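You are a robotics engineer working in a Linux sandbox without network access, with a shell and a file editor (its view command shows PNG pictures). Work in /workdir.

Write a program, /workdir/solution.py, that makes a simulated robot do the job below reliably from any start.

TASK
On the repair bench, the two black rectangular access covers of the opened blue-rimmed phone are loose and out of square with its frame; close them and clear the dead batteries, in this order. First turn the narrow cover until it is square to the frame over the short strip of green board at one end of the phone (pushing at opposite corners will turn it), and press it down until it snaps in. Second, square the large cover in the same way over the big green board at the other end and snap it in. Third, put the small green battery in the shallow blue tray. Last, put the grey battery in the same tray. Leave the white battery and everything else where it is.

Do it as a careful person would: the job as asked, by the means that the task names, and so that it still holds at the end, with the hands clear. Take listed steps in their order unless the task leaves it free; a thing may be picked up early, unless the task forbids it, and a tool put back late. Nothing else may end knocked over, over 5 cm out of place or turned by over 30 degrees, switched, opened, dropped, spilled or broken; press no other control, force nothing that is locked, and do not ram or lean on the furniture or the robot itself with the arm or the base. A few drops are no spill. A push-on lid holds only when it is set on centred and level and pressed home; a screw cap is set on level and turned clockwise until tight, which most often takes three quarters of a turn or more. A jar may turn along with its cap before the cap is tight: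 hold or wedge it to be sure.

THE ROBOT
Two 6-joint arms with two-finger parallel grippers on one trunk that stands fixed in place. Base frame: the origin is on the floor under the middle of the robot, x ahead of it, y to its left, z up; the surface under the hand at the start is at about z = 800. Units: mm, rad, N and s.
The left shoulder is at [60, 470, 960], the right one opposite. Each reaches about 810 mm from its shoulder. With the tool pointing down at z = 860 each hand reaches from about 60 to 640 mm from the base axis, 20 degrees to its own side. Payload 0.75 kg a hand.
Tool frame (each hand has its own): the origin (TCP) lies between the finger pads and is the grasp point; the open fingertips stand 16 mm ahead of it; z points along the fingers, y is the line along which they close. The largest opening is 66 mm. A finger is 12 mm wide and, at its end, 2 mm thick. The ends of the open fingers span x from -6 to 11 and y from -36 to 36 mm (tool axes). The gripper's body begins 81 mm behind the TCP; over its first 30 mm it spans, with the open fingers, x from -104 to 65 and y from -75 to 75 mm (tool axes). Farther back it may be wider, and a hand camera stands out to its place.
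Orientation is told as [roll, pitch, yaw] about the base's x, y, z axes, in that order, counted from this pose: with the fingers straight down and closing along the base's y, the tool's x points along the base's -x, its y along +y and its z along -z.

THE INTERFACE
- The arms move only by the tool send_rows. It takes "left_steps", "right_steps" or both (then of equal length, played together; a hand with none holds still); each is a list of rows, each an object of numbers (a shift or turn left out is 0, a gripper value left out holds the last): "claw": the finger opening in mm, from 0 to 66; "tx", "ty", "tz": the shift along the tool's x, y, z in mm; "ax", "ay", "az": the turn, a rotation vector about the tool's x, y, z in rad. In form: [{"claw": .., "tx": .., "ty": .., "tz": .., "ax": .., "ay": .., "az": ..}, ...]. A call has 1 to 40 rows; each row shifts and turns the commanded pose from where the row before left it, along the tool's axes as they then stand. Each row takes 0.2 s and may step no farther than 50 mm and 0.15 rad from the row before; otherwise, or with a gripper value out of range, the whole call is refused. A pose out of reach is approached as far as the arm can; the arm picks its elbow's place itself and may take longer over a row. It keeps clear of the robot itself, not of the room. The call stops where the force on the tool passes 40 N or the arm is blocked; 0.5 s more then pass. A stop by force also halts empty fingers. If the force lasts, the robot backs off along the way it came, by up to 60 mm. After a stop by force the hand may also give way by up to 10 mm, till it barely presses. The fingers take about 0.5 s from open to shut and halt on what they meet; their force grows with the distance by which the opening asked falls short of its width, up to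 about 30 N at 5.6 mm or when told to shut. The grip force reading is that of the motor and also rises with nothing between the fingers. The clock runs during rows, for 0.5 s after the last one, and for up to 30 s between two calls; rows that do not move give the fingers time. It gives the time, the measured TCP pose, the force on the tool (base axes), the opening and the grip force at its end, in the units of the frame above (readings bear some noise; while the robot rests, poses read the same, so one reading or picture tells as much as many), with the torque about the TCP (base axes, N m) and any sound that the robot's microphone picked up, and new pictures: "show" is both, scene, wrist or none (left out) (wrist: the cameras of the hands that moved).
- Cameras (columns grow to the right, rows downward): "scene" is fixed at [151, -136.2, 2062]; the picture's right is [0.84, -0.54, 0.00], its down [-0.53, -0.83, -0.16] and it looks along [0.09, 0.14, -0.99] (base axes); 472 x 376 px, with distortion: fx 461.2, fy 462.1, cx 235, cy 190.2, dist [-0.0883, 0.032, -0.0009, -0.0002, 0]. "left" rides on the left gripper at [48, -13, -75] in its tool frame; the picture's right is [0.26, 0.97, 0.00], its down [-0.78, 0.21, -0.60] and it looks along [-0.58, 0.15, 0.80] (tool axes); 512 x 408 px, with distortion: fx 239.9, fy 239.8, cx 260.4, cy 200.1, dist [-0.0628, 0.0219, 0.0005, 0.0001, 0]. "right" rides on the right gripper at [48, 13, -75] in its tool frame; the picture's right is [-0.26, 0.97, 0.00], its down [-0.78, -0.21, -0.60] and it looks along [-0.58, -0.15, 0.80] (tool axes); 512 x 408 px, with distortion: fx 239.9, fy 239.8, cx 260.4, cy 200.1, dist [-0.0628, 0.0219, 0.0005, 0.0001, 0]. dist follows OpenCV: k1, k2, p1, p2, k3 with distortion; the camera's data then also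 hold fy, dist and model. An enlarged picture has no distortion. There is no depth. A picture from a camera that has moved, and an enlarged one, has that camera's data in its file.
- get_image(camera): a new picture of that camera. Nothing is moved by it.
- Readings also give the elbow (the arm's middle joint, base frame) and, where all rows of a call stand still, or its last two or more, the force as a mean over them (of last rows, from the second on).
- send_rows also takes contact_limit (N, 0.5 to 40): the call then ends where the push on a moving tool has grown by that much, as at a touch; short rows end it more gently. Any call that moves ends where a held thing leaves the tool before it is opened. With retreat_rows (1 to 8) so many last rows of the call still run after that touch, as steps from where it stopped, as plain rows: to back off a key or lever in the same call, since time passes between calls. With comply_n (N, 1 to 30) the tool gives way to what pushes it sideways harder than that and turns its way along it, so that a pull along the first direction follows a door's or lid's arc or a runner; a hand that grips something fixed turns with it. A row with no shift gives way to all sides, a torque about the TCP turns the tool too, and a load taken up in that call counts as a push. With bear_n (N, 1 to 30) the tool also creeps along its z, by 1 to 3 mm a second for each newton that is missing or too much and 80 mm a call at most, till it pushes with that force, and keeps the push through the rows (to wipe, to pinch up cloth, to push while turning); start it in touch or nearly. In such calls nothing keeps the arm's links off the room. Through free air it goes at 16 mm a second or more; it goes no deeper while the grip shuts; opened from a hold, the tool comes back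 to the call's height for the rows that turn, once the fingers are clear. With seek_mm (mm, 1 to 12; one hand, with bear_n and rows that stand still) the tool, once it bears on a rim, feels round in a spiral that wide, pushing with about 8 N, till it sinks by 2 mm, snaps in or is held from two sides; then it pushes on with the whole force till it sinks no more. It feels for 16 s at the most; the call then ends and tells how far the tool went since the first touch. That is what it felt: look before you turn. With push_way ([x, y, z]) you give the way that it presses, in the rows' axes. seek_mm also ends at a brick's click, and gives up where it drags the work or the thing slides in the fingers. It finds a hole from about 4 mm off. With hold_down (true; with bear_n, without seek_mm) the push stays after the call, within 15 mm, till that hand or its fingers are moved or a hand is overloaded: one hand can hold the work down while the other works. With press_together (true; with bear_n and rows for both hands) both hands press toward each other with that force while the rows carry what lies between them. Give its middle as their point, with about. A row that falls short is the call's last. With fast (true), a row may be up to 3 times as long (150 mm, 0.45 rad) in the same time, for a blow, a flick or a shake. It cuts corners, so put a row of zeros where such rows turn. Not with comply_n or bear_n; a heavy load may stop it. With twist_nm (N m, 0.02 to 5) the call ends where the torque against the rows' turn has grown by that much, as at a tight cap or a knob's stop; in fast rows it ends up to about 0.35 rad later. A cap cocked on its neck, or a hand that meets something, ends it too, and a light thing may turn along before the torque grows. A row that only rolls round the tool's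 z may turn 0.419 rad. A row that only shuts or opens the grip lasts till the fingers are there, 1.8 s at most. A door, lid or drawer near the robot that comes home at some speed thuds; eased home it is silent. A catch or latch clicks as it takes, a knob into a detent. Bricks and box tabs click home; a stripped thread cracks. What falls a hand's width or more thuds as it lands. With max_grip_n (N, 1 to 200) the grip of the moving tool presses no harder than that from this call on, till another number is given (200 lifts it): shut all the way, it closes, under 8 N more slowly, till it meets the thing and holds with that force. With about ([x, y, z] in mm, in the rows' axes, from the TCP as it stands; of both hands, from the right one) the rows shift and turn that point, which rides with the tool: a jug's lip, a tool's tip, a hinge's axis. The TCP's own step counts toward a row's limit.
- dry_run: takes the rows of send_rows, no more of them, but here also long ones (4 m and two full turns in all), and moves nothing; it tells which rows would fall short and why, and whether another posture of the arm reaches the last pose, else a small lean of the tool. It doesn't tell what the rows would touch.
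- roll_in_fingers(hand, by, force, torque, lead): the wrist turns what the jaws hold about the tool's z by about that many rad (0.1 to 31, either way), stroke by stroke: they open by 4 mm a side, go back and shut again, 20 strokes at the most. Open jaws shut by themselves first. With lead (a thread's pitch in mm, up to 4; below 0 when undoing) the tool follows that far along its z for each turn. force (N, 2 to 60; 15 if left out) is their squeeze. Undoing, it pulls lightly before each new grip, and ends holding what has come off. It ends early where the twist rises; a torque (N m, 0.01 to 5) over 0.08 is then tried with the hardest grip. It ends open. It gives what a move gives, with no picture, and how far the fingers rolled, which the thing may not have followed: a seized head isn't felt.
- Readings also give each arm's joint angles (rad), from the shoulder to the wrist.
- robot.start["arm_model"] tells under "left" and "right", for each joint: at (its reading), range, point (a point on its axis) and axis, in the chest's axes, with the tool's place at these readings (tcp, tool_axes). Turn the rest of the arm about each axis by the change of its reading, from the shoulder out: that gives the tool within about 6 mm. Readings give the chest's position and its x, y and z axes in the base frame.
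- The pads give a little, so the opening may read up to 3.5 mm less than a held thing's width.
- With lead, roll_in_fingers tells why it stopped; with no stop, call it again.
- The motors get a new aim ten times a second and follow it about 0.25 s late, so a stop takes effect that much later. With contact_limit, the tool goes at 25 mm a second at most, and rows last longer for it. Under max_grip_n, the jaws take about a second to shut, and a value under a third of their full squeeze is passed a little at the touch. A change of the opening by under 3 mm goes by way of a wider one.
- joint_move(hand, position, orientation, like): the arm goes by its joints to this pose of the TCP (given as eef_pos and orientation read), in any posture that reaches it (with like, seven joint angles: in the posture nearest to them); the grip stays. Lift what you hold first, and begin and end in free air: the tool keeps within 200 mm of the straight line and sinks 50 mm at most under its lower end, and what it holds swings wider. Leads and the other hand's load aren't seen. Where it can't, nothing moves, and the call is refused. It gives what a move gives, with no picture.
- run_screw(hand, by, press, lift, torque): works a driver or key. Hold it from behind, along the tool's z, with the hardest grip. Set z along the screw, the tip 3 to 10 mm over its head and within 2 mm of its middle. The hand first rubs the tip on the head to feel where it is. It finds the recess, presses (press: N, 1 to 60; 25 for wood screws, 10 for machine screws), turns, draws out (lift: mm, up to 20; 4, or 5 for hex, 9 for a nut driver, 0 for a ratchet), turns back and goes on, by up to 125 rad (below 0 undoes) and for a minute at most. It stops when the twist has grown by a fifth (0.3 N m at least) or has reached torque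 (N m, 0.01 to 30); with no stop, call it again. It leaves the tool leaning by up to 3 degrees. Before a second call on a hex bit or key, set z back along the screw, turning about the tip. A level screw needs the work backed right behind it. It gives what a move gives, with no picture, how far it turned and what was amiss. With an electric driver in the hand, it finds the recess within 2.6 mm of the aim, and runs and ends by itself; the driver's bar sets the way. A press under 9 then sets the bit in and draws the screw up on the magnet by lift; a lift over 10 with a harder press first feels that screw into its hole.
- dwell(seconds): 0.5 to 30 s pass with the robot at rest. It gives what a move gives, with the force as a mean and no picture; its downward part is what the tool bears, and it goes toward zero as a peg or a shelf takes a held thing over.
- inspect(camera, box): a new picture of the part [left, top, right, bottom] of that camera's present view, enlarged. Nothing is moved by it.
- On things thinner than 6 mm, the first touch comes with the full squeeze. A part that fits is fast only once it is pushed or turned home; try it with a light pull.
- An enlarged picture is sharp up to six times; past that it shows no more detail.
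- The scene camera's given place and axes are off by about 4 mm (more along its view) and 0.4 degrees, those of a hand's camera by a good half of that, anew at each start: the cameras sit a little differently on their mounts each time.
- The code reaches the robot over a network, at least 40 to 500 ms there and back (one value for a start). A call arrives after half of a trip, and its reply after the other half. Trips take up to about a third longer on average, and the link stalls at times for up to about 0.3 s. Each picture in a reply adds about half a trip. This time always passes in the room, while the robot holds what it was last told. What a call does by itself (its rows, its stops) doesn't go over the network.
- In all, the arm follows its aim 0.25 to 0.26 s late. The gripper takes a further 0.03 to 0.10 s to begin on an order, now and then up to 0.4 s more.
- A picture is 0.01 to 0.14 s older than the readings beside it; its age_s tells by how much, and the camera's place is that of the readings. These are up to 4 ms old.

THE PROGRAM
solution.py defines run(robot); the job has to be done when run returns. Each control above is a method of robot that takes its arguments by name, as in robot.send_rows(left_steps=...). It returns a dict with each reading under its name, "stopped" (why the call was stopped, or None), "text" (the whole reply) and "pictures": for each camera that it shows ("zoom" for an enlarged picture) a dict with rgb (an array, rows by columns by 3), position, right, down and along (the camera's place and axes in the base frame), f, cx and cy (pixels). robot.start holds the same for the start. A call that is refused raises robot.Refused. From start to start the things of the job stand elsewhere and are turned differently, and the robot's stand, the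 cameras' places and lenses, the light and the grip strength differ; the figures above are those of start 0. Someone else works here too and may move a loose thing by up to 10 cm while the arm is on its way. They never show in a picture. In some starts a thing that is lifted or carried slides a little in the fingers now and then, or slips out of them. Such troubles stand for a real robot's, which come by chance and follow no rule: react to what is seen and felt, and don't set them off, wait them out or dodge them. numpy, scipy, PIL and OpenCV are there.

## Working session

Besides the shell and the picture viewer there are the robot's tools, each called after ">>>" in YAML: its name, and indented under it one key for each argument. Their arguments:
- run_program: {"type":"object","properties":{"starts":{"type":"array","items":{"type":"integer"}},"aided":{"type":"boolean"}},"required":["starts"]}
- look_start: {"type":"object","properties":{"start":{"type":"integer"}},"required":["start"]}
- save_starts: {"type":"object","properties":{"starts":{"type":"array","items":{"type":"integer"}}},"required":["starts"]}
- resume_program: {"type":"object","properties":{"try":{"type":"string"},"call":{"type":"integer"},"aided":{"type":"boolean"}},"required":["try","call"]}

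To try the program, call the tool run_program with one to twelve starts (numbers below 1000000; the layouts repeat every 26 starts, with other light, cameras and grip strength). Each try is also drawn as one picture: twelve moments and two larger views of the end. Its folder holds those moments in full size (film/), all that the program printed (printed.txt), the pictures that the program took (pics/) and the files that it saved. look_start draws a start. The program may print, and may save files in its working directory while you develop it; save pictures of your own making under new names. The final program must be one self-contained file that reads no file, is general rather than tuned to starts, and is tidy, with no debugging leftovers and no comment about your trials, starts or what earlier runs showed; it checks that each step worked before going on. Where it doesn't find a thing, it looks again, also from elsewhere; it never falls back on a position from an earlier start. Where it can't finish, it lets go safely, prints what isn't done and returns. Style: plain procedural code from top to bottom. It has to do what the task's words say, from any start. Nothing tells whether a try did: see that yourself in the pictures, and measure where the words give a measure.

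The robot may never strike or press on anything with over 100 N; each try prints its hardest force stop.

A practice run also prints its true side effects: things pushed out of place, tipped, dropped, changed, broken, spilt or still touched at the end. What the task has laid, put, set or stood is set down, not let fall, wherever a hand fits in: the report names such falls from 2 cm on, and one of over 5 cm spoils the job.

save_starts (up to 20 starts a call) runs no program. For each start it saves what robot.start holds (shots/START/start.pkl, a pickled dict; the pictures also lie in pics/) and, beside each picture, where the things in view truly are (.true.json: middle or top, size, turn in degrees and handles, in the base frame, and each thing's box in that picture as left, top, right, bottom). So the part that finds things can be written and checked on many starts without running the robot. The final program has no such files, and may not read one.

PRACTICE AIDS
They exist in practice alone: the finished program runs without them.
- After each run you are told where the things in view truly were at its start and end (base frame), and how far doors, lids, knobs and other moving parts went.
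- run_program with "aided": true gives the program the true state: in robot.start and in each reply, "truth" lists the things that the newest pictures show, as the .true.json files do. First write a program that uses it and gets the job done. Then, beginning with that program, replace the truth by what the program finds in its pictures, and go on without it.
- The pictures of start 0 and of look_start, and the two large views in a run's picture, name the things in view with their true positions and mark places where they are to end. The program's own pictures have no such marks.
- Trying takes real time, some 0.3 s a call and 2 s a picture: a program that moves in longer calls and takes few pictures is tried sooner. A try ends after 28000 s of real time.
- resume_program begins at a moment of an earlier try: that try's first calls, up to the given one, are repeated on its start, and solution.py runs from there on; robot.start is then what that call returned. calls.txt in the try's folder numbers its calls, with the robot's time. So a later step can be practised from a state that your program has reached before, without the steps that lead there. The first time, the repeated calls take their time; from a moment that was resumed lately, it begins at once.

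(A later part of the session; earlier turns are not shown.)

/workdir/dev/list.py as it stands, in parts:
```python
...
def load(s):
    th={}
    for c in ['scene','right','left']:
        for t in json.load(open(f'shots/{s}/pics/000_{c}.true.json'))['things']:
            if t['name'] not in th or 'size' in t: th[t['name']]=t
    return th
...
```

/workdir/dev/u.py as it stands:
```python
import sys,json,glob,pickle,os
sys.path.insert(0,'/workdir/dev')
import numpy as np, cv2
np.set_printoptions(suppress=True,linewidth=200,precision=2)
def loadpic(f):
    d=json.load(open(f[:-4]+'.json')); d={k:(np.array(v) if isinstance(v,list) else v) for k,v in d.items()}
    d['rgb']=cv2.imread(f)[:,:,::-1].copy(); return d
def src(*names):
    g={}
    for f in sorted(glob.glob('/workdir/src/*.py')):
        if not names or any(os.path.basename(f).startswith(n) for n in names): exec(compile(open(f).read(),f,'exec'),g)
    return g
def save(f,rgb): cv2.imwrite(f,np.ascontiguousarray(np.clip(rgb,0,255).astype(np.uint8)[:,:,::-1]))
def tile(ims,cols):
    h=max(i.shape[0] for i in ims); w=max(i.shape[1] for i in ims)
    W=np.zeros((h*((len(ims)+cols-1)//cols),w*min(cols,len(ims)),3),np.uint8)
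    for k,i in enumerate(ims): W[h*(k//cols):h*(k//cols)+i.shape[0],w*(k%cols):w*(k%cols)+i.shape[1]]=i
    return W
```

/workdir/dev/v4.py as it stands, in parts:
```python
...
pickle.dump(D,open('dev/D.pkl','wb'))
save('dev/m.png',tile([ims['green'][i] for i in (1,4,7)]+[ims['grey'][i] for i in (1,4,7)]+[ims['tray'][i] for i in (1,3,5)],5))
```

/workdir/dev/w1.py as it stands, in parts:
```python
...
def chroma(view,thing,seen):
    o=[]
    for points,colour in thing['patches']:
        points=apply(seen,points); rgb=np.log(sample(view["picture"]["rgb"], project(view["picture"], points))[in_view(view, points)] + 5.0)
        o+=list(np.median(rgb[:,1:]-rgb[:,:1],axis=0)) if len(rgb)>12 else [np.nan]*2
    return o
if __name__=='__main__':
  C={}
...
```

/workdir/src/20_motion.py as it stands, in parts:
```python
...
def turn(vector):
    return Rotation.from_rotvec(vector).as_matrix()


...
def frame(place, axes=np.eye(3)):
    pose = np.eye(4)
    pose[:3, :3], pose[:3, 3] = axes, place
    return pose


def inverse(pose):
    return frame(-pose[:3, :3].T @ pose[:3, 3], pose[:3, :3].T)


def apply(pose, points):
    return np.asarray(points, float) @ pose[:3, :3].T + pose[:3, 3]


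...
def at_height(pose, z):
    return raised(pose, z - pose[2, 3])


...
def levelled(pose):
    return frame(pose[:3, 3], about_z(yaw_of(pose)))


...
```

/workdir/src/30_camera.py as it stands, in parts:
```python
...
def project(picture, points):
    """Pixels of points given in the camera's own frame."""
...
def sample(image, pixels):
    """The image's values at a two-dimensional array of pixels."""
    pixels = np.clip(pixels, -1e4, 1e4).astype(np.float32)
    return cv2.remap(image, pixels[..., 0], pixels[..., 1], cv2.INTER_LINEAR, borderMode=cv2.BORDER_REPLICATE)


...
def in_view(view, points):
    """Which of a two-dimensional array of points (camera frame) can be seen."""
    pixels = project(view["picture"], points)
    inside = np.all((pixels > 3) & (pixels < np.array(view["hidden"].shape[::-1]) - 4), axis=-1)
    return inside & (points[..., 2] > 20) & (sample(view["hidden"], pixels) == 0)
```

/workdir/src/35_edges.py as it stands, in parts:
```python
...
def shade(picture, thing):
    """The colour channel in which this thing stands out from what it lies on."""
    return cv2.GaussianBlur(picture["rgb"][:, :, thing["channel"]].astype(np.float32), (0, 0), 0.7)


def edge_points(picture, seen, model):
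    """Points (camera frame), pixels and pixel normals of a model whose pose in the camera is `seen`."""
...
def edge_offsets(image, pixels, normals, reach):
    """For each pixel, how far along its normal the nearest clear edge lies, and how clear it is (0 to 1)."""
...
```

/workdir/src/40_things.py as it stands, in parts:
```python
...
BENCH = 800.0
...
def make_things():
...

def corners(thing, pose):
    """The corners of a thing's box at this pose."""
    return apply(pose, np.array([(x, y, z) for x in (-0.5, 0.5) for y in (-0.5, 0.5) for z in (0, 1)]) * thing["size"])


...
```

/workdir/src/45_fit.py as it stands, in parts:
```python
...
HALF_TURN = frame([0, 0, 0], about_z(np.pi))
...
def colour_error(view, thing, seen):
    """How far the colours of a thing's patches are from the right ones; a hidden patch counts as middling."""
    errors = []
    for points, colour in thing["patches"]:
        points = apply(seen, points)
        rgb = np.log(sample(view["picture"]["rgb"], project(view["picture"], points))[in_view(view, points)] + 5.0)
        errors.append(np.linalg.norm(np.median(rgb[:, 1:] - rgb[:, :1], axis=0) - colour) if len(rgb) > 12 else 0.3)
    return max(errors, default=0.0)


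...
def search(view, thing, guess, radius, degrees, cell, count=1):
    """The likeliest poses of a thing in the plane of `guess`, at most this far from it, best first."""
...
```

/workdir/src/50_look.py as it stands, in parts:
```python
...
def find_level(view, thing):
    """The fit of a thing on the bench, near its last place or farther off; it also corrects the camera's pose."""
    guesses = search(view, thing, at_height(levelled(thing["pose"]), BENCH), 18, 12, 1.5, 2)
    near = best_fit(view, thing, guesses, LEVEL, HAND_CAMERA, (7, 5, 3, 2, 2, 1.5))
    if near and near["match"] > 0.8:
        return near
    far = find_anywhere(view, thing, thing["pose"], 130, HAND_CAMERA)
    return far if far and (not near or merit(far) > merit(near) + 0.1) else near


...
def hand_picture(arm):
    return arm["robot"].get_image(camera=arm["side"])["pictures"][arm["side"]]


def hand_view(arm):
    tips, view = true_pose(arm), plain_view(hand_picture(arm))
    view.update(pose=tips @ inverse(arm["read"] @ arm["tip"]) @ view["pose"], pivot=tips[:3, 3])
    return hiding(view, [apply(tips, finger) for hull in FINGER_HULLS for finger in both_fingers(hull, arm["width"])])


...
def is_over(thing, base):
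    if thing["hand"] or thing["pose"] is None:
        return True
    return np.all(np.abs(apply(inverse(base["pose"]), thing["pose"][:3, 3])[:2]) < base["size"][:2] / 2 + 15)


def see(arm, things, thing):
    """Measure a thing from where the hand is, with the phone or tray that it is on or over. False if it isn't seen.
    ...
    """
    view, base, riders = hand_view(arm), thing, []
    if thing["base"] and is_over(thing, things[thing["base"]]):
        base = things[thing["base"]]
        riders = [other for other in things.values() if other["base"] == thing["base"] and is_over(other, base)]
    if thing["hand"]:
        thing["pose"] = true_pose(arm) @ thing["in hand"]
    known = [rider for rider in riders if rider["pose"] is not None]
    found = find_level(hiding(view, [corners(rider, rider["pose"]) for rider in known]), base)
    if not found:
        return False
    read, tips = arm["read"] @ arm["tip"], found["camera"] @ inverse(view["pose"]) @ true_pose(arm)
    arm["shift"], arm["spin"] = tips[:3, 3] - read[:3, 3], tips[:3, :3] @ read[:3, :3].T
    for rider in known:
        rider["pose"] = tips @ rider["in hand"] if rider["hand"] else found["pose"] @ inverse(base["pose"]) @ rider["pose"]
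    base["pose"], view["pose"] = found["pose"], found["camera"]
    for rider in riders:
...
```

```bash
cd /workdir && cat > dev/lg <<'EOF'
#!/bin/bash
# usage: lg start  -> newest log of that start
cat $(ls -d /workdir/runs/*_start$1 | tail -1)/log.txt | sed 's/  */ /g; s/\. / /g; s/\.\]/]/g; s/\[ /[/g; s/array//g; s/\.,/,/g'
EOF
chmod +x dev/lg; dev/lg 104 | head -60; echo; dev/lg 106 | head -50
```

```text
tips right [3 1.2 15.8]
tips left [5.7 0 14.7]
== narrow cover 0 t 0
survey 3 (any phone 0.85/1.00/0.18) (any tray 0.73/1.00/0.13) (any green 0.91/1.00/0.30) (any grey 1.00/1.00/0.17) [([373.4, -147.4, -90.2]), ([287.9, -19.6, -110.7]), ([325.2, 168.3, -10.4]), ([466.2, 67.8, 5.3])]
 5 r z863.4 phone 0.82/0.85/0.10 narro 1.00/1.00/0.00 large 0.84/1.00/0.00 rel [0.4 17.1 -0.1 -0.8 0.8 -34.6] base [370.4 -144 -88.7] err [1.1 0.9 0.4] 
plan right [0 0 180] [-66 0] [426 415]
 7 r z851.3 phone 1.00/0.76/0.40 narro 1.00/1.00/0.00 rel [0.8 17.2 1.2 0.1 0.8 -34.3] base [370.9 -142.7 -88.7] err [1 1.5 0.4] 
 9 r z819.4 phone 0.95/0.66/0.44 narro 0.99/1.00/0.00 rel [1.1 16.8 1.9 0.8 -0.1 -34.5] base [371.5 -142.8 -88.5] err [0.4 1.4 -0 ] 
 arrive x2 [-0.1 -0.1 0.5] z805.9
 16 r H z824.1 phone 0.89/0.46/0.43 narro 0.99/1.00/0.00 rel [-1.3 2.1 19.6 0.9 -0.5 -1.2] base [370.9 -143.2 -87.9] err [0.3 0.7 0.4] 
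 arrive x1 [0.3 -0.4 0.2] z808.7
 18 r H z808.9 phone 0.82/0.41/0.38 narro 0.99/0.98/0.00 rel [-0.1 0.5 3.7 0.7 1.8 -0.4] base [370.4 -142.5 -87.8] err [0.3 1.1 0.5] 
 arrive x3 [-0.2 0.3 -0.3] z809.5
 22 r H z809.0 phone 0.82/0.42/0.40 narro 0.98/0.99/0.00 rel [-1.5 -0.2 2.9 0.7 1.5 -0.1] base [370.5 -143.3 -87.4] err [0.2 1.7 0.6] 
 arrive x5 [0.1 0.2 -0.2] z810.3
 28 r H z810.0 (any phone 0.72/0.28/0.30) phone 0.78/0.42/0.41 narro 0.99/0.99/0.00 rel [0.6 0.2 5.2 0.3 -1.2 -0 ] base [370.4 -143.7 -87.5] err [0 1.9 0.7] 
 33 r z851.1 phone 1.00/0.58/0.44 narro 1.00/1.00/0.00 rel [0.8 0.1 1.6 0.9 0.1 0.1] base [370 -142.4 -87.9] err [1 2.1 0.9] 
 35 r z820.0 phone 0.91/0.56/0.41 narro 0.99/1.00/0.00 rel [0.9 0 2.4 1.2 -0.2 -0.2] base [370.3 -143.4 -87.7] err [1.3 1.7 1.1] 
!! SETBACK 35 the narrow cover does not lie in its seat
== narrow cover 37 t 69.4
 39 r z860.4 phone 1.00/0.53/0.42 narro 1.00/1.00/0.00 rel [0.9 0.1 2.7 1.3 -0.2 0 ] base [369.8 -143 -88 ] err [1.9 1.8 1.1] 
plan right [0 0 180] [-66 0] [416 416]
 41 r z851.8 phone 0.99/0.56/0.43 narro 1.00/1.00/0.00 rel [0.9 0.1 2.8 1.5 -0.5 -0.1] base [369.9 -142.9 -87.9] err [1.7 1.8 1.1] 
 43 r z820.7 phone 0.89/0.55/0.41 narro 0.99/1.00/0.00 rel [1 -0 3 1.6 -0.9 -0.3] base [370.4 -143.3 -87.7] err [1.3 1.5 1 ] 
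 arrive x1 [-0.5 -0.6 0.4] z807.0
 HEARD 46 snap
 HEARD 47 pop
 width 0.0 20.60000000000001
!! SETBACK 47 the narrow cover is not in the fingers
== narrow cover 49 t 89.8
 51 r z861.4 phone 1.00/0.63/0.45 narro 1.00/1.00/0.00 rel [-0 -0.1 1 0.5 1 -0.4] base [366.1 -142.2 -88.1] err [1.4 1.9 1 ] 
plan right [0 0 180] [-66 0] [415 415]
 53 r z851.0 phone 0.98/0.48/0.42 narro 1.00/1.00/0.00 rel [0.2 -0.1 1.7 1 0.7 -0.5] base [366.1 -141.9 -88 ] err [1.6 2 1 ] 
 55 r z818.4 phone 0.92/0.43/0.42 narro 0.99/1.00/0.00 rel [0.3 -6.5 2 1.9 -0.8 -0.8] base [373.3 -142.4 -87.7] err [0.8 0.7 -0.8] 
!! SETBACK 55 the narrow cover does not lie in its seat
== narrow cover 57 t 96.2
 59 r z862.1 phone 1.00/0.49/0.40 narro 1.00/1.00/0.00 rel [0.4 -1.9 2.4 2.1 -1 -0.6] base [368.7 -142.3 -87.9] err [1.3 1.3 0.2] 
plan right [0 0 180] [-66 0] [415 417]
 61 r z852.9 phone 0.98/0.57/0.43 narro 1.00/1.00/0.00 rel [0.6 -0.1 2.7 2.1 -0.8 -0.4] base [366 -142.3 -88 ] err [1.8 1.6 1 ] 
 63 r z821.0 phone 0.91/0.51/0.39 narro 0.99/1.00/0.00 rel [0.7 -0.3 3.1 2.1 -1.2 -0.7] base [366.4 -142.6 -87.8] err [1.6 1.4 1.1] 
 arrive x1 [-0.6 -0.6 -0.1] z807.1
 width 15.2 20.60000000000001
 width 0.0 16.2
!! SETBACK 68 the narrow cover is not in the fingers
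== narrow cover 71 t 119.4
 73 r z859.3 phone 0.97/0.62/0.40 narro 1.00/1.00/0.00 rel [2.4 20.6 2.8 0.8 1.9 -11.8] base [361.8 -139.9 -88.2] err [1.5 1.8 0.9] 
plan right [0 0 180] [-66 0] [426 415]
 75 r z852.5 phone 0.99/0.61/0.40 narro 1.00/1.00/0.00 rel [2.7 20.3 3.8 1.3 1.6 -12.1] base [362.3 -139.8 -88.2] err [0.6 2.1 0.3] 
 77 r z821.9 phone 0.94/0.58/0.41 narro 0.99/1.00/0.00 rel [2.8 20.1 4.4 1.8 0.3 -12.2] base [362.5 -140.6 -88 ] err [0.4 1.6 -0.1] 
 arrive x1 [0.2 -0.2 -0.5] z808.4
 83 r H z823.8 phone 0.93/0.46/0.40 narro 0.90/0.96/0.00 rel [-0.7 0.9 21.9 0.3 -0.1 -0.3] base [362.2 -140.5 -87.8] err [0.6 1.1 0.6] 
 arrive x1 [0.1 0.1 0.4] z807.7
 85 r H z807.8 phone 0.85/0.42/0.38 narro 0.92/0.97/0.00 rel [0.6 0.1 7.5 0.1 -0.7 -0.4] base [362.3 -140.5 -87.7] err [0.3 1.6 0.7] 
 arrive x3 [-0.1 0.2 -0.2] z807.7
 89 r H z807.6 phone 0.90/0.44/0.37 narro 0.94/0.98/0.00 rel [-0.4 0.9 6.4 0.5 0.6 0.1] base [361.6 -140.4 -87.6] err [0.4 1.8 0.7] 
 arrive x1 [-0.4 0.1 -0.2] z807.7
 91 r H z807.1 phone 0.87/0.34/0.35 narro 0.93/0.96/0.00 rel [-1.4 -6.7 4.4 1.4 1.9 0.3] base [368 -140.1 -87.5] err [-0.1 2 0.3] 
 arrive x2 [-0.2 0.2 -0.1] z807.7
 94 r H z807.3 phone 0.89/0.44/0.39 narro 0.91/0.98/0.00 rel [-0.8 6.4 3.7 0.6 1 0 ] base [361.5 -140.8 -87.6] err [-0.4 2.2 0.3] 
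 arrive x1 [-0.1 0.2 0.6] z807.8

tips right [8.6 0.8 13.2]
tips left [6.6 0.5 17 ]
== narrow cover 0 t 0
survey 3 (any phone 0.86/1.00/0.08) (any tray 0.89/1.00/0.09) (any green 1.00/1.00/0.22) (any grey 0.98/1.00/0.03) [([429.8, -125.4, -132.8]), ([321.1, 127.8, -163.9]), ([362.9, 233 , -91.4]), ([457.6, 119.2, -82.1])]
 5 r z858.5 (any phone 0.79/0.78/0.34) phone 0.78/0.78/0.38 narro 1.00/1.00/0.00 large 0.95/1.00/0.00 rel [0.5 18 1.4 -0.6 0 -34.7] base [430.4 -125.3 -131.4] err [-1.6 -0.3 -0.1] 
plan right [0 0 180] [-66 0] [513 515]
 7 r z852.2 (any phone 0.82/0.77/0.40) phone 0.82/0.77/0.40 narro 1.00/1.00/0.00 rel [-0.3 114.2 0.1 0.8 1.5 145.6] base [430.4 -122.5 48.7] err [-1.6 -0.2 -0.1] 
 9 r z819.0 (any phone -) phone 0.76/0.54/0.42 narro 0.99/1.00/0.00 rel [-0.5 114.6 2.1 1.7 -0.1 145.5] base [431.6 -122.1 48.8] err [-1 0 0.1] 
 arrive x1 [-0.8 0 0.2] z806.1
 15 r H z822.1 (any phone -) phone - rel [0.9 0.5 19 0.3 0.1 0.1] base [431.6 -122.1 48.8] err [-1 0 0.1] NOT SEEN
!! SETBACK 15 lost sight of the narrow cover
== narrow cover 19 t 49.8
 21 r z859.8 (any phone -) phone - rel [1.7 -0.5 -0.5 0 -0 -0 ] base [431.6 -122.1 48.8] err [-1 0 0.1] NOT SEEN
 23 r z932.3 (any phone -) phone - rel [1.7 -0.5 -0.5 0 -0 -0 ] base [431.6 -122.1 48.8] err [-1 0 0.1] NOT SEEN
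survey 25 (any phone 0.84/1.00/0.12) (any tray 0.88/1.00/0.09) (any green 1.00/1.00/0.22) (any grey 0.98/1.00/0.03) [([429.1, -125.6, -132.5]), ([321.1, 127.8, -163.9]), ([362.9, 233.1, -91.4]), ([457.6, 119.2, -82.1])]
 27 r z860.7 (any phone 0.73/0.77/0.16) phone 0.74/0.77/0.19 narro 1.00/0.67/0.00 large - rel [4.1 147.4 5.7 -2.4 0.2 177.2] base [418.2 -116.3 -131 ] err [-1.3 -0.8 0.1] 
plan left [0 0 0] [-66 0] [768 629]
slide phone [-20.86 34.13 0 ]
 29 r z859.9 (any phone 0.74/0.82/0.18) phone 0.74/0.82/0.19 [416.7 -114.5 800 -0 0 -130.9] err [-1 -1.2 0.2] 
 35 r z859.6 (any phone 0.74/0.39/0.16) phone 0.76/0.39/0.15 narro 1.00/1.00/0.00 large 0.67/1.00/0.00 rel [3.7 133.4 4.2 -0.6 -2.5 176.5] base [409.5 -94.4 -131.3] err [-1.4 -0.6 0.9] 
plan left [0 0 0] [-66 0] [732 605]
slide phone [-21.07 34 0 ]
 37 r z860.8 (any phone 0.74/0.77/0.17) phone 0.74/0.77/0.17 [399.2 -83.1 800 -0 0 -131.3] err [-0.6 -1.3 0.5] 
 43 r z859.1 (any phone 0.95/0.42/0.17) phone 0.95/0.42/0.17 narro 1.00/1.00/0.00 rel [4.6 129 6.6 -0.9 -0.8 176.6] base [400 -69.6 -131.5] err [-1.6 -0.9 -0.3] 
plan left [0 0 0] [-66 0] [702 579]
slide phone [-21.33 33.84 0 ]
 45 r z860.3 phone 0.87/0.82/0.33 [401.6 -68.5 800 0 -0 -131.7] err [-1.8 -0.6 -0.3] 
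 51 r z858.8 phone 1.00/0.48/0.16 narro 1.00/1.00/0.00 rel [4.7 127.6 7.3 -1.2 0.1 176.8] base [388.8 -43.2 -131.6] err [-2.2 -0.3 -0.6] 
plan left [0 0 0] [-66 0] [673 551]
slide phone [-21.58 33.68 0 ]
 53 r z860.9 phone 0.87/0.81/0.24 [389.4 -42.5 800 0 0 -131.8] err [-1.2 -0.9 0.1] 
!! SETBACK 57 the narrow cover stays out of reach
== narrow cover 57 t 129.0
 59 r z858.1 phone 1.00/0.44/0.23 narro 1.00/1.00/0.00 rel [4.3 126.4 7.6 -1.6 2.3 177.1] base [374.9 -15.1 -132.3] err [-2 -0.8 -0.3] 
plan right [0 0 0] [-66 0] [556 559]
 61 r z859.9 phone 0.96/0.32/0.19 narro 1.00/1.00/0.00 rel [4.5 126.3 8.3 -1.7 2.7 176.9] base [375 -15.4 -132.3] err [-1.5 -0.8 -0.4] 
 63 r z826.4 phone 0.90/0.26/0.30 narro 1.00/1.00/0.00 rel [4.9 126.1 8.8 -1.7 3.8 176.6] base [375.1 -14.9 -132 ] err [-1.2 -1.1 -0 ] 
 arrive x1 [-0.4 0.4 -0.2] z812.8
 69 r H z823.6 (any phone -) phone - rel [-0.7 0 19.9 0.1 0.3 -0.1] base [375.1 -14.9 -132 ] err [-1.2 -1.1 -0 ] NOT SEEN
!! SETBACK 69 lost sight of the narrow cover
== narrow cover 73 t 158.5
 76 l z857.0 phone 1.00/0.52/0.23 narro 1.00/1.00/0.00 rel [16.9 -3.2 0.5 0.8 -3.7 0.3] base [376.5 -15.3 -135.7] err [-1.3 0.2 0.3] 
plan left [0 0 0] [-66 0] [519 518]
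 78 l z848.3 phone 0.95/0.43/0.23 narro 1.00/1.00/0.00 rel [16.2 0.3 2.3 1.8 -3.8 0.3] base [374.6 -12.8 -135.4] err [-0.3 0.7 1.1] 
 80 l z818.5 (any phone 0.74/0.37/0.22) phone 0.74/0.37/0.22 narro 1.00/1.00/0.00 rel [15.9 2.4 3.1 2.8 -2.9 0.4] base [373.8 -9.7 -135.2] err [-0.1 0.5 1.3] 
 arrive x4 [0.9 0.3 -0 ] z807.1
 89 l H z823.2 (any phone 0.62/0.30/0.30) phone 0.62/0.30/0.30 narro 0.99/0.74/0.00 rel [3.6 2.2 20.6 1 0.1 -0 ] base [375.2 -6.5 -135.4] err [-0.2 0.5 1.4] 
 arrive x2 [-0.1 -0 0.1] z807.7
 92 l H z807.0 (any phone -) phone 0.64/0.28/0.30 narro 1.00/0.72/0.00 rel [-3.2 15 4.5 0.3 0.2 0.2] base [362.4 1.9 -135.5] err [-1 0.6 1.3] 
 94 l H z818.6 (any phone -) phone 0.79/0.29/0.30 narro 0.98/0.68/0.00 rel [-1 -0.4 16.3 0.2 0.5 -0.3] base [363.1 0.2 -135.4] err [-1.1 0.6 1.3] 
```

```bash
cd /workdir && grep END runs/019_*/log.txt; ls runs/019_start104/pics | head -20; cat > dev/rp.py <<'EOF'
# replay helper: rebuild the views of a run
from u import *
import time
globals().update(src())
def sh(p): return None if p is None else np.r_[p[:3,3],np.degrees(Rotation.from_matrix(p[:3,:3]).as_euler('xyz'))].round(1)
def rundir(s): return sorted(glob.glob(f'/workdir/runs/*_start{s}'))[-1] if '_' not in str(s) else f'/workdir/runs/{s}'
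class Rb:
    def __init__(s,pic): s.pic=pic
    def get_image(s,camera): return {'pictures':{camera:s.pic}}
def state(s,n):
    d=rundir(s)
    for k,b in pickle.load(open(d+'/seen.pkl','rb')):
        if k==n:
            arm,th,name=pickle.loads(b); T=make_things()
            for k in th: T[k].update(th[k])
            f=glob.glob(d+'/pics/%03d_%s.png'%(n,arm['side'])); arm['robot']=Rb(loadpic(f[0]))
            return arm,T,[t for t in T.values() if t['name']==name][0]
def calls(s): return [k for k,b in pickle.load(open(rundir(s)+'/seen.pkl','rb'))]
def draw(view,items,k=2,camera=None):
    pic=view['picture']; im=cv2.resize(pic['rgb'],None,fx=k,fy=k,interpolation=cv2.INTER_CUBIC)
    for t,pose in items:
        pts,px,n=edge_points(pic,inverse(view['pose'] if camera is None else camera)@pose,t['model']); vis=in_view(view,pts[None])[0]
        off,cl=edge_offsets(shade(pic,t),px,n,1.5)
        for p,v,o,c in zip(px,vis,off,cl):
            q=np.round((p+0.5)*k-0.5).astype(int)
            if 0<=q[0]<im.shape[1]-1 and 0<=q[1]<im.shape[0]-1: im[q[1]:q[1]+2,q[0]:q[0]+2]=(0,0,255) if not v else (0,255,0) if c>0.3 and abs(o)<1.05 else (255,0,0)
    return im
if __name__=='__main__':
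    ims=[]
    for a in sys.argv[1:]:
        s,n=a.split(':'); arm,T,t=state(s,int(n)); ok=see(arm,T,t); v=hand_view(arm)
        b=T[t['base']] if t['base'] and is_over(t,T[t['base']]) else None
        im=draw(v,[(x,x['pose']) for x in (b,t) if x is not None and x['pose'] is not None],k=1.5)
        cv2.putText(im,a,(5,20),0,0.7,(255,255,0),2); ims.append(im[:480]); print(a,ok)
    save('dev/m.png',tile(ims,2))
EOF
python3 dev/rp.py 104:28 104:55 104:91 106:5 106:7 106:9
```

```text
runs/019_start104/log.txt:END calls 162 t 301.5 cpu 59
runs/019_start106/log.txt:END calls 195 t 402.3 cpu 51
000_left.json
000_left.png
000_right.json
000_right.png
000_scene.json
000_scene.png
004_zoom.json
004_zoom.png
007_right.json
007_right.png
010_right.json
010_right.png
012_right.json
012_right.png
021_right.json
021_right.png
024_right.json
024_right.png
029_right.json
029_right.pngTraceback (most recent call last):
  File "/workdir/dev/rp.py", line 31, in <module>
    s,n=a.split(':'); arm,T,t=state(s,int(n)); ok=see(arm,T,t); v=hand_view(arm)
                              ~~~~~^^^^^^^^^^
  File "/workdir/dev/rp.py", line 16, in state
    f=glob.glob(d+'/pics/%03d_%s.png'%(n,arm['side'])); arm['robot']=Rb(loadpic(f[0]))
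                                                                                ~^^^
IndexError: list index out of range
```

View /workdir/dev/m.png

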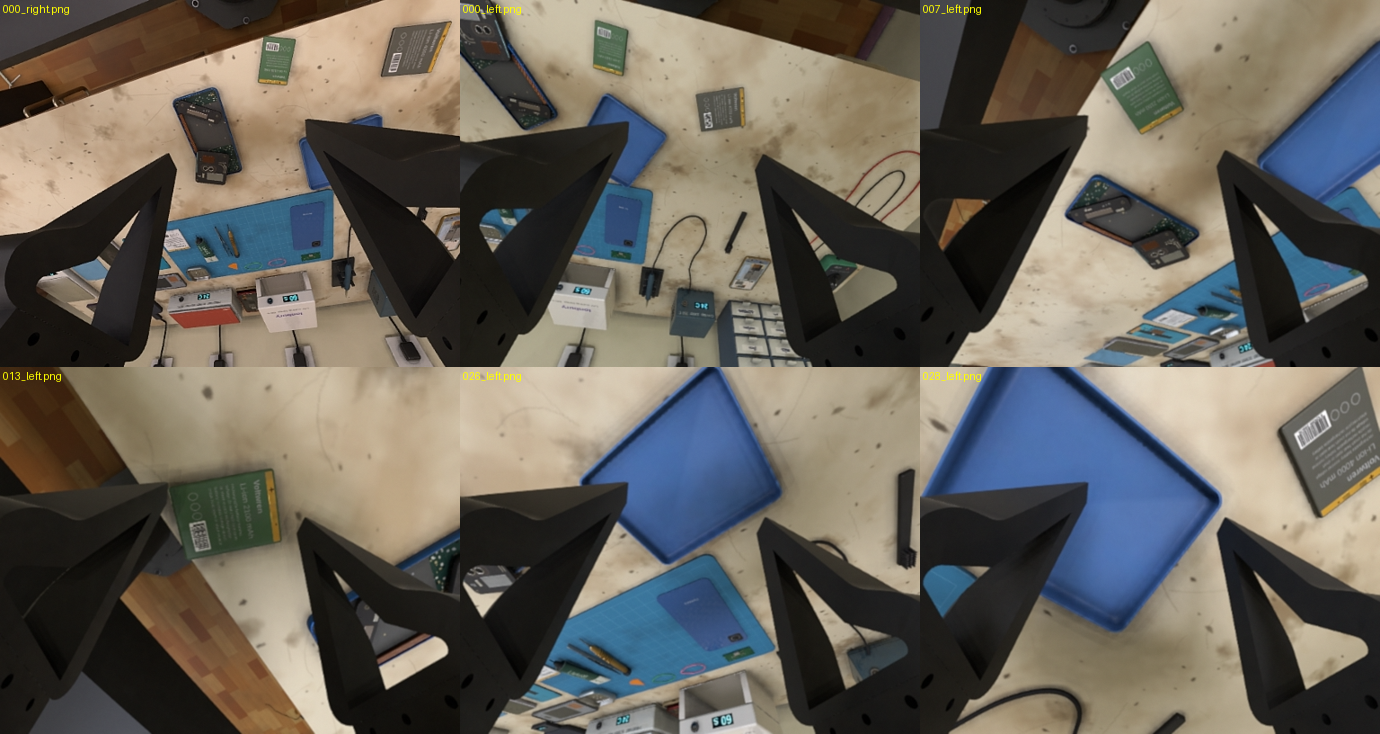

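```bash
cd /workdir && python3 - <<'EOF'
s=open('dev/rp.py').read()
s=s.replace('''            f=glob.glob(d+'/pics/%03d_%s.png'%(n,arm['side'])); arm['robot']=Rb(loadpic(f[0]))''','''            rec=pickle.load(open(d+'/rec.pkl','rb')); i=sum(r[0] in('get_image','inspect') for r in rec[:n])-1
            f=sorted((x for x in glob.glob(d+'/pics/*.png') if '/000_' not in x),key=lambda x:int(os.path.basename(x).split('_')[0])); arm['robot']=Rb(loadpic(f[i]))''')
open('dev/rp.py','w').write(s)
EOF
ls runs/019_start104/pics | wc -l; python3 dev/rp.py 104:28 104:55 104:91 106:5 106:7 106:9
```

```text
116
104:28 True
104:55 True
104:91 True
106:5 True
106:7 True
106:9 True
```

View /workdir/dev/m.png

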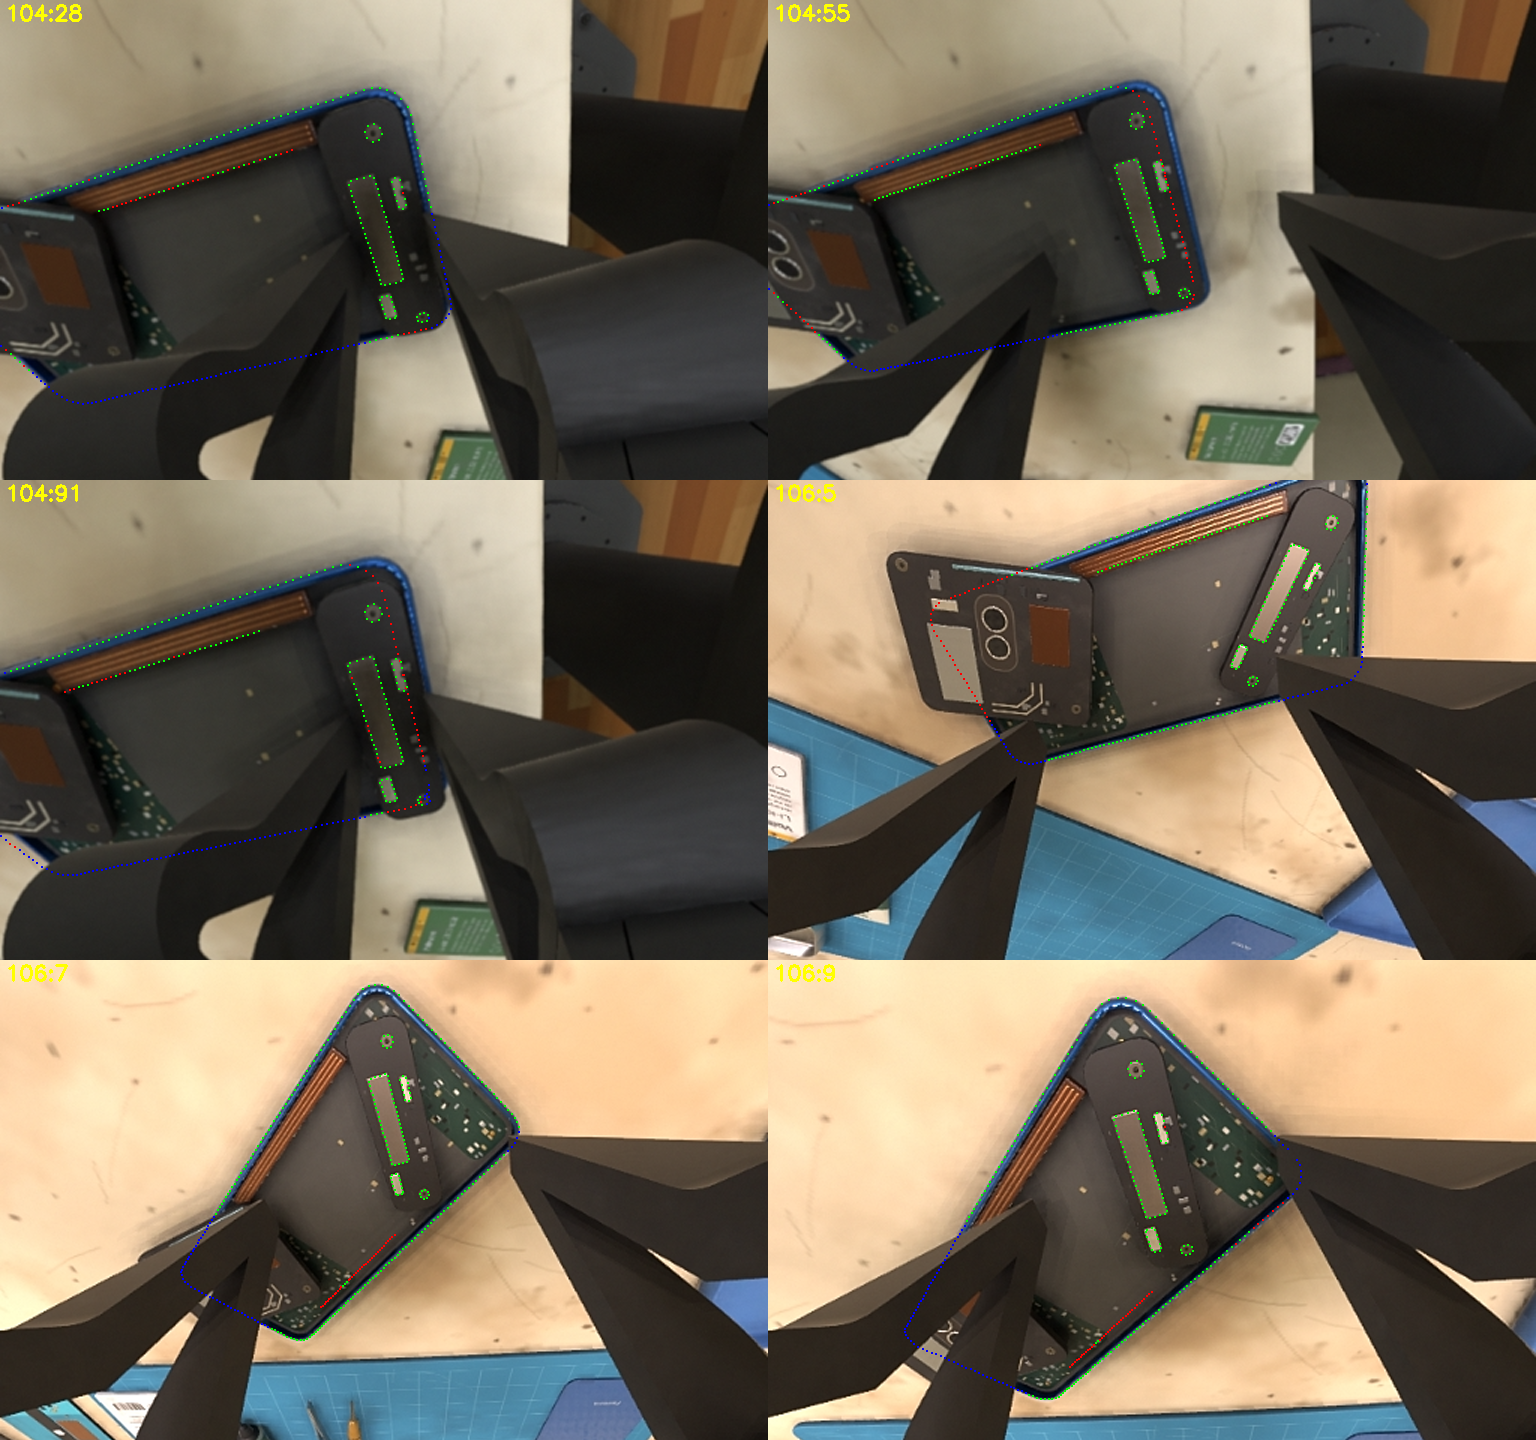

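```bash
cd /workdir && cat > dev/w3.py <<'EOF'
from rp import *
def plan_view(view,pose,xs,ys,z):
    grid=np.stack(np.broadcast_arrays(xs[None,:],ys[:,None],z),-1)
    return sample(view['picture']['rgb'],project(view['picture'],apply(inverse(view['pose'])@pose,grid)))
if __name__=='__main__':
  ims=[]
  for a,z in (('104:9',5.6),('106:5',5.6),('104:35',2),('106:5',2),('106:76',2),('106:59',5.6)):
    s,n=a.split(':'); arm,T,t=state(s,int(n)); ok=see(arm,T,t); v=hand_view(arm); P=T['phone']['pose']
    X=np.arange(-42,42,0.3); Y=np.arange(83,-83,-0.3)
    im=plan_view(v,P,X,Y,z); im=(255*(im/255.)**0.7).astype(np.uint8)
    for x in range(-40,41,10):
        c=int((x-X[0])/0.3); im[:8,c]=(255,0,0); cv2.putText(im,str(x),(c,18),0,0.3,(255,0,0))
    for y in range(-80,81,10):
        r=int((Y[0]-y)/0.3); im[r,:8]=(255,0,0); cv2.putText(im,str(y),(8,r+3),0,0.3,(255,0,0))
    ims.append(im)
    from w1 import chroma
    print(a,np.array(chroma(v,T['phone'],inverse(v['pose'])@P)))
  save('dev/m.png',tile(ims,6))
EOF
python3 dev/w3.py
```

```text
104:9 [-0.02 -0.11 -0.45 -0.97]
106:5 [-0.1  -0.21 -0.47 -0.9 ]
104:35 [-0.02 -0.1  -0.44 -0.94]
106:5 [-0.1  -0.21 -0.47 -0.9 ]
106:76 [-0.01 -0.08 -0.41 -0.76]
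106:59 [-0.11 -0.2  -0.41 -0.76]
```

View /workdir/dev/m.png

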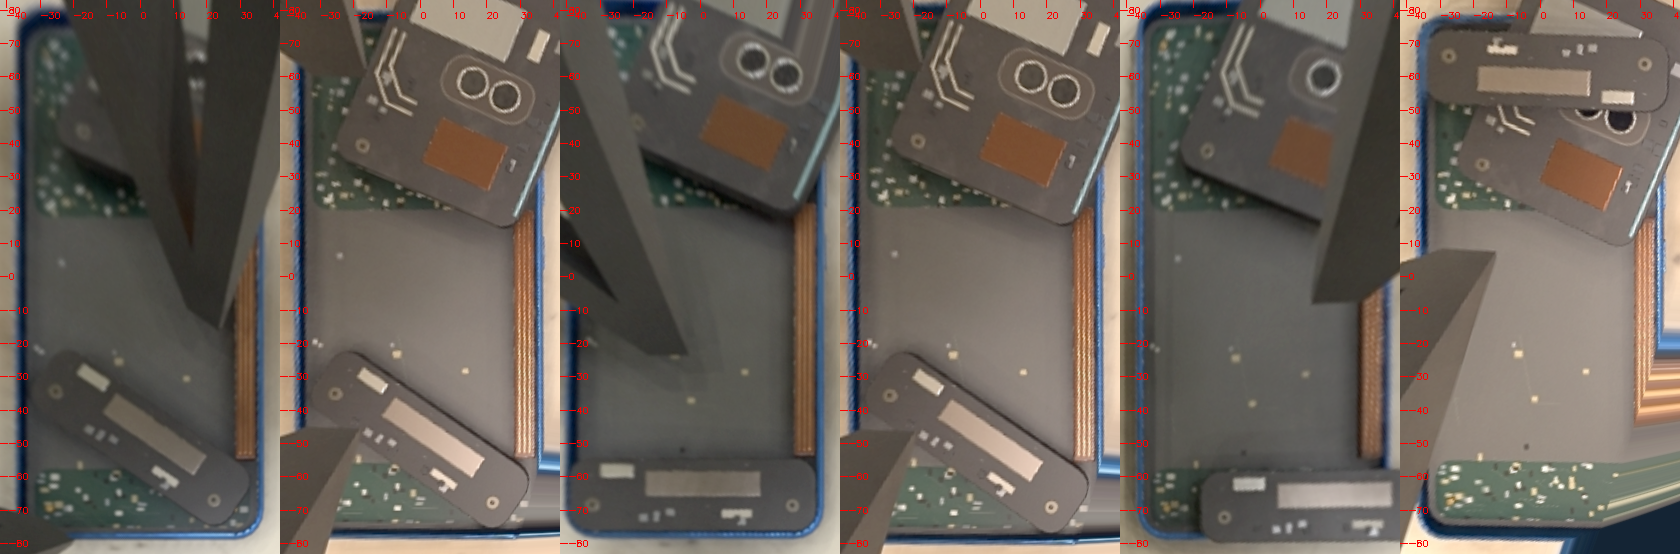

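```bash
cd /workdir && python3 - <<'EOF'
s=open('src/45_fit.py').read()
s=s.replace('''        errors.append(np.linalg.norm(np.median(rgb[:, 1:] - rgb[:, :1], axis=0) - colour) if len(rgb) > 12 else 0.3)
''','''        shades = np.outer(np.linspace(0.8, 2, 7), colour)
        errors.append(np.linalg.norm(np.median(rgb[:, 1:] - rgb[:, :1], axis=0) - shades, axis=1).min() if len(rgb) > 12 else 0.25)
''')
open('src/45_fit.py','w').write(s)
s=open('src/40_things.py').read()
s=s.replace('''def corners(thing, pose):
    """The corners of a thing's box at this pose."""
    return apply(pose, np.array([(x, y, z) for x in (-0.5, 0.5) for y in (-0.5, 0.5) for z in (0, 1)]) * thing["size"])''','''def corners(thing, pose, inset=0.0):
    """The corners of a thing's box at this pose."""
    size = thing["size"] - [2 * inset, 2 * inset, 0]
    return apply(pose, np.array([(x, y, z) for x in (-0.5, 0.5) for y in (-0.5, 0.5) for z in (0, 1)]) * size)''')
open('src/40_things.py','w').write(s)
s=open('src/50_look.py').read()
s=s.replace('corners(rider, rider["pose"])','corners(rider, rider["pose"], 1.5)')
s=s.replace('''    guesses = search(view, thing, at_height(levelled(thing["pose"]), BENCH), 18, 12, 1.5, 2)
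''','''    last = at_height(levelled(thing["pose"]), BENCH)
    guesses = [last] + search(view, thing, last, 18, 12, 1.5, 2)
''')
open('src/50_look.py','w').write(s)
EOF
cat > dev/w4.py <<'EOF'
from rp import *
from scipy.optimize import least_squares
def free_fit(view,thing,pose,bloom,tilt=3):
    pic=view['picture']; im=shade(pic,thing); b=0
    for it in range(3):
        seen=inverse(view['pose'])@pose; pts,px,n=edge_points(pic,seen,thing['model']); vis=in_view(view,pts[None])[0]
        off,cl=edge_offsets(im,px,n,2); w=cl*vis; tgt=px+off[:,None]*n; loc=apply(inverse(seen),pts); k=w>0
        def f(v): return np.r_[(w*(np.sum((project(pic,apply(seen@frame(v[:3],turn(v[3:6]/57.3)),loc))-tgt)*n,1)+v[6]))[k],v[:6]/[10,10,10,tilt,tilt,10]*0.3,v[6]*(0.1 if bloom else 1000)]
        r=least_squares(f,np.zeros(7),loss='cauchy',f_scale=0.4); v=r.x; pose=pose@frame(v[:3],turn(v[3:6]/57.3))
    return pose,v[6],np.sqrt(np.median(r.fun[:-7]**2))
if __name__=='__main__':
  for a in '104:5 104:7 104:9 104:33 104:35 104:51 106:5 106:7 106:9'.split():
    s,n=a.split(':'); arm,T,t=state(s,int(n))
    if s=='106' and n=='9': T['phone']['pose']=T['phone']['pose']@HALF_TURN
    ok=see(arm,T,t); v=hand_view(arm); P=inverse(T['phone']['pose']); o=a+' '
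    for k in ('narrow','large'):
        if T[k]['pose'] is None: continue
        for bl in (0,1):
            p,b,e=free_fit(v,T[k],T[k]['pose'],bl); o+=f'{k[0]} {sh(P@p)[:5]} {b:.2f} {e:.2f} | '
    print(o.replace('  ',' ').replace('  ',' '))
EOF
python3 dev/w4.py
```

```text
104:5 n [ 0.6 -48.7 4.2 -0.8 0.6] -0.00 0.08 | n [ 0.6 -48.7 4.1 -0.3 0.5] -0.05 0.07 | l [16.2 54.6 7.9 0.7 -1.1] -0.00 0.24 | l [16.2 55. 7.5 0.3 0.3] -0.44 0.16 | 
104:7 n [ 1.3 -49.1 6.2 2.9 -1.3] -0.00 0.27 | n [ 0.9 -48.8 4.5 1.8 0.5] -0.31 0.11 | l [19.9 45.2 15.9 5.6 -0.9] -0.00 0.12 | l [15.8 56. 6.1 2.5 -1.4] -0.28 0.02 | 
104:9 n [ 1.4 -49.4 6.1 2.5 -1.4] -0.00 0.34 | n [ 1.2 -49.3 5.3 0.9 -0.5] -0.32 0.12 | l [16.9 52.7 9.3 6.9 -2.9] -0.00 0.10 | l [15.3 58.3 3.4 5.1 -2.2] -0.21 0.10 | 
104:33 n [ 1.1 -66. 6. 2. -0.8] -0.00 0.27 | n [ 0.7 -66. 4.6 1.2 0.5] -0.28 0.12 | l [16.8 53.2 7.7 0.9 1.3] -0.00 0.25 | l [16.3 55.4 5.6 1. 0.9] -0.41 0.11 | 
104:35 n [ 1.1 -66.1 6.5 1.2 -0.9] -0.00 0.34 | n [ 0.7 -66. 5.5 0.3 -0.1] -0.33 0.14 | l [17.5 51.1 9.2 0.2 2.7] -0.00 0.14 | l [16.6 55.7 5.6 1.3 1.6] -0.54 0.20 | 
104:51 n [ 0.5 -66.2 5.9 1.7 -0.8] -0.00 0.25 | n [ 0. -66.1 4.2 1.5 0.8] -0.26 0.10 | l [16.8 56.4 8.4 0.5 1.3] -0.00 0.25 | l [16.4 58.8 5.9 0.6 0.9] -0.44 0.13 | 
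106:5 n [ 0.6 -48.1 5.2 -0.7 -0.6] -0.00 0.08 | n [ 0.6 -48.1 5.1 -0.6 -0.5] -0.02 0.08 | l [15.8 55.2 8.5 -0. -0. ] -0.00 0.26 | l [15.8 55.4 8.1 -0.3 0.2] -0.31 0.17 | 
106:7 n [ 0.9 -48.8 6.6 1.4 -2.4] -0.00 0.13 | n [ 0.8 -48.7 6. 1.1 -1.6] -0.12 0.09 | l [17.1 50.4 14.6 4.2 -2.3] -0.00 0.11 | l [15.1 57. 4.8 2.7 -1.6] -0.23 0.11 | 
106:9 n [ 0.8 -49.3 7.7 1.2 -3.1] -0.00 0.17 | n [ 0.7 -49.1 7.2 0.8 -2.5] -0.16 0.11 | l [-14.1 -56.1 12.6 4.1 3.2] 0.00 0.44 | l [-15. -55.1 10.8 -2.2 9. ] 0.65 0.38 | 
```

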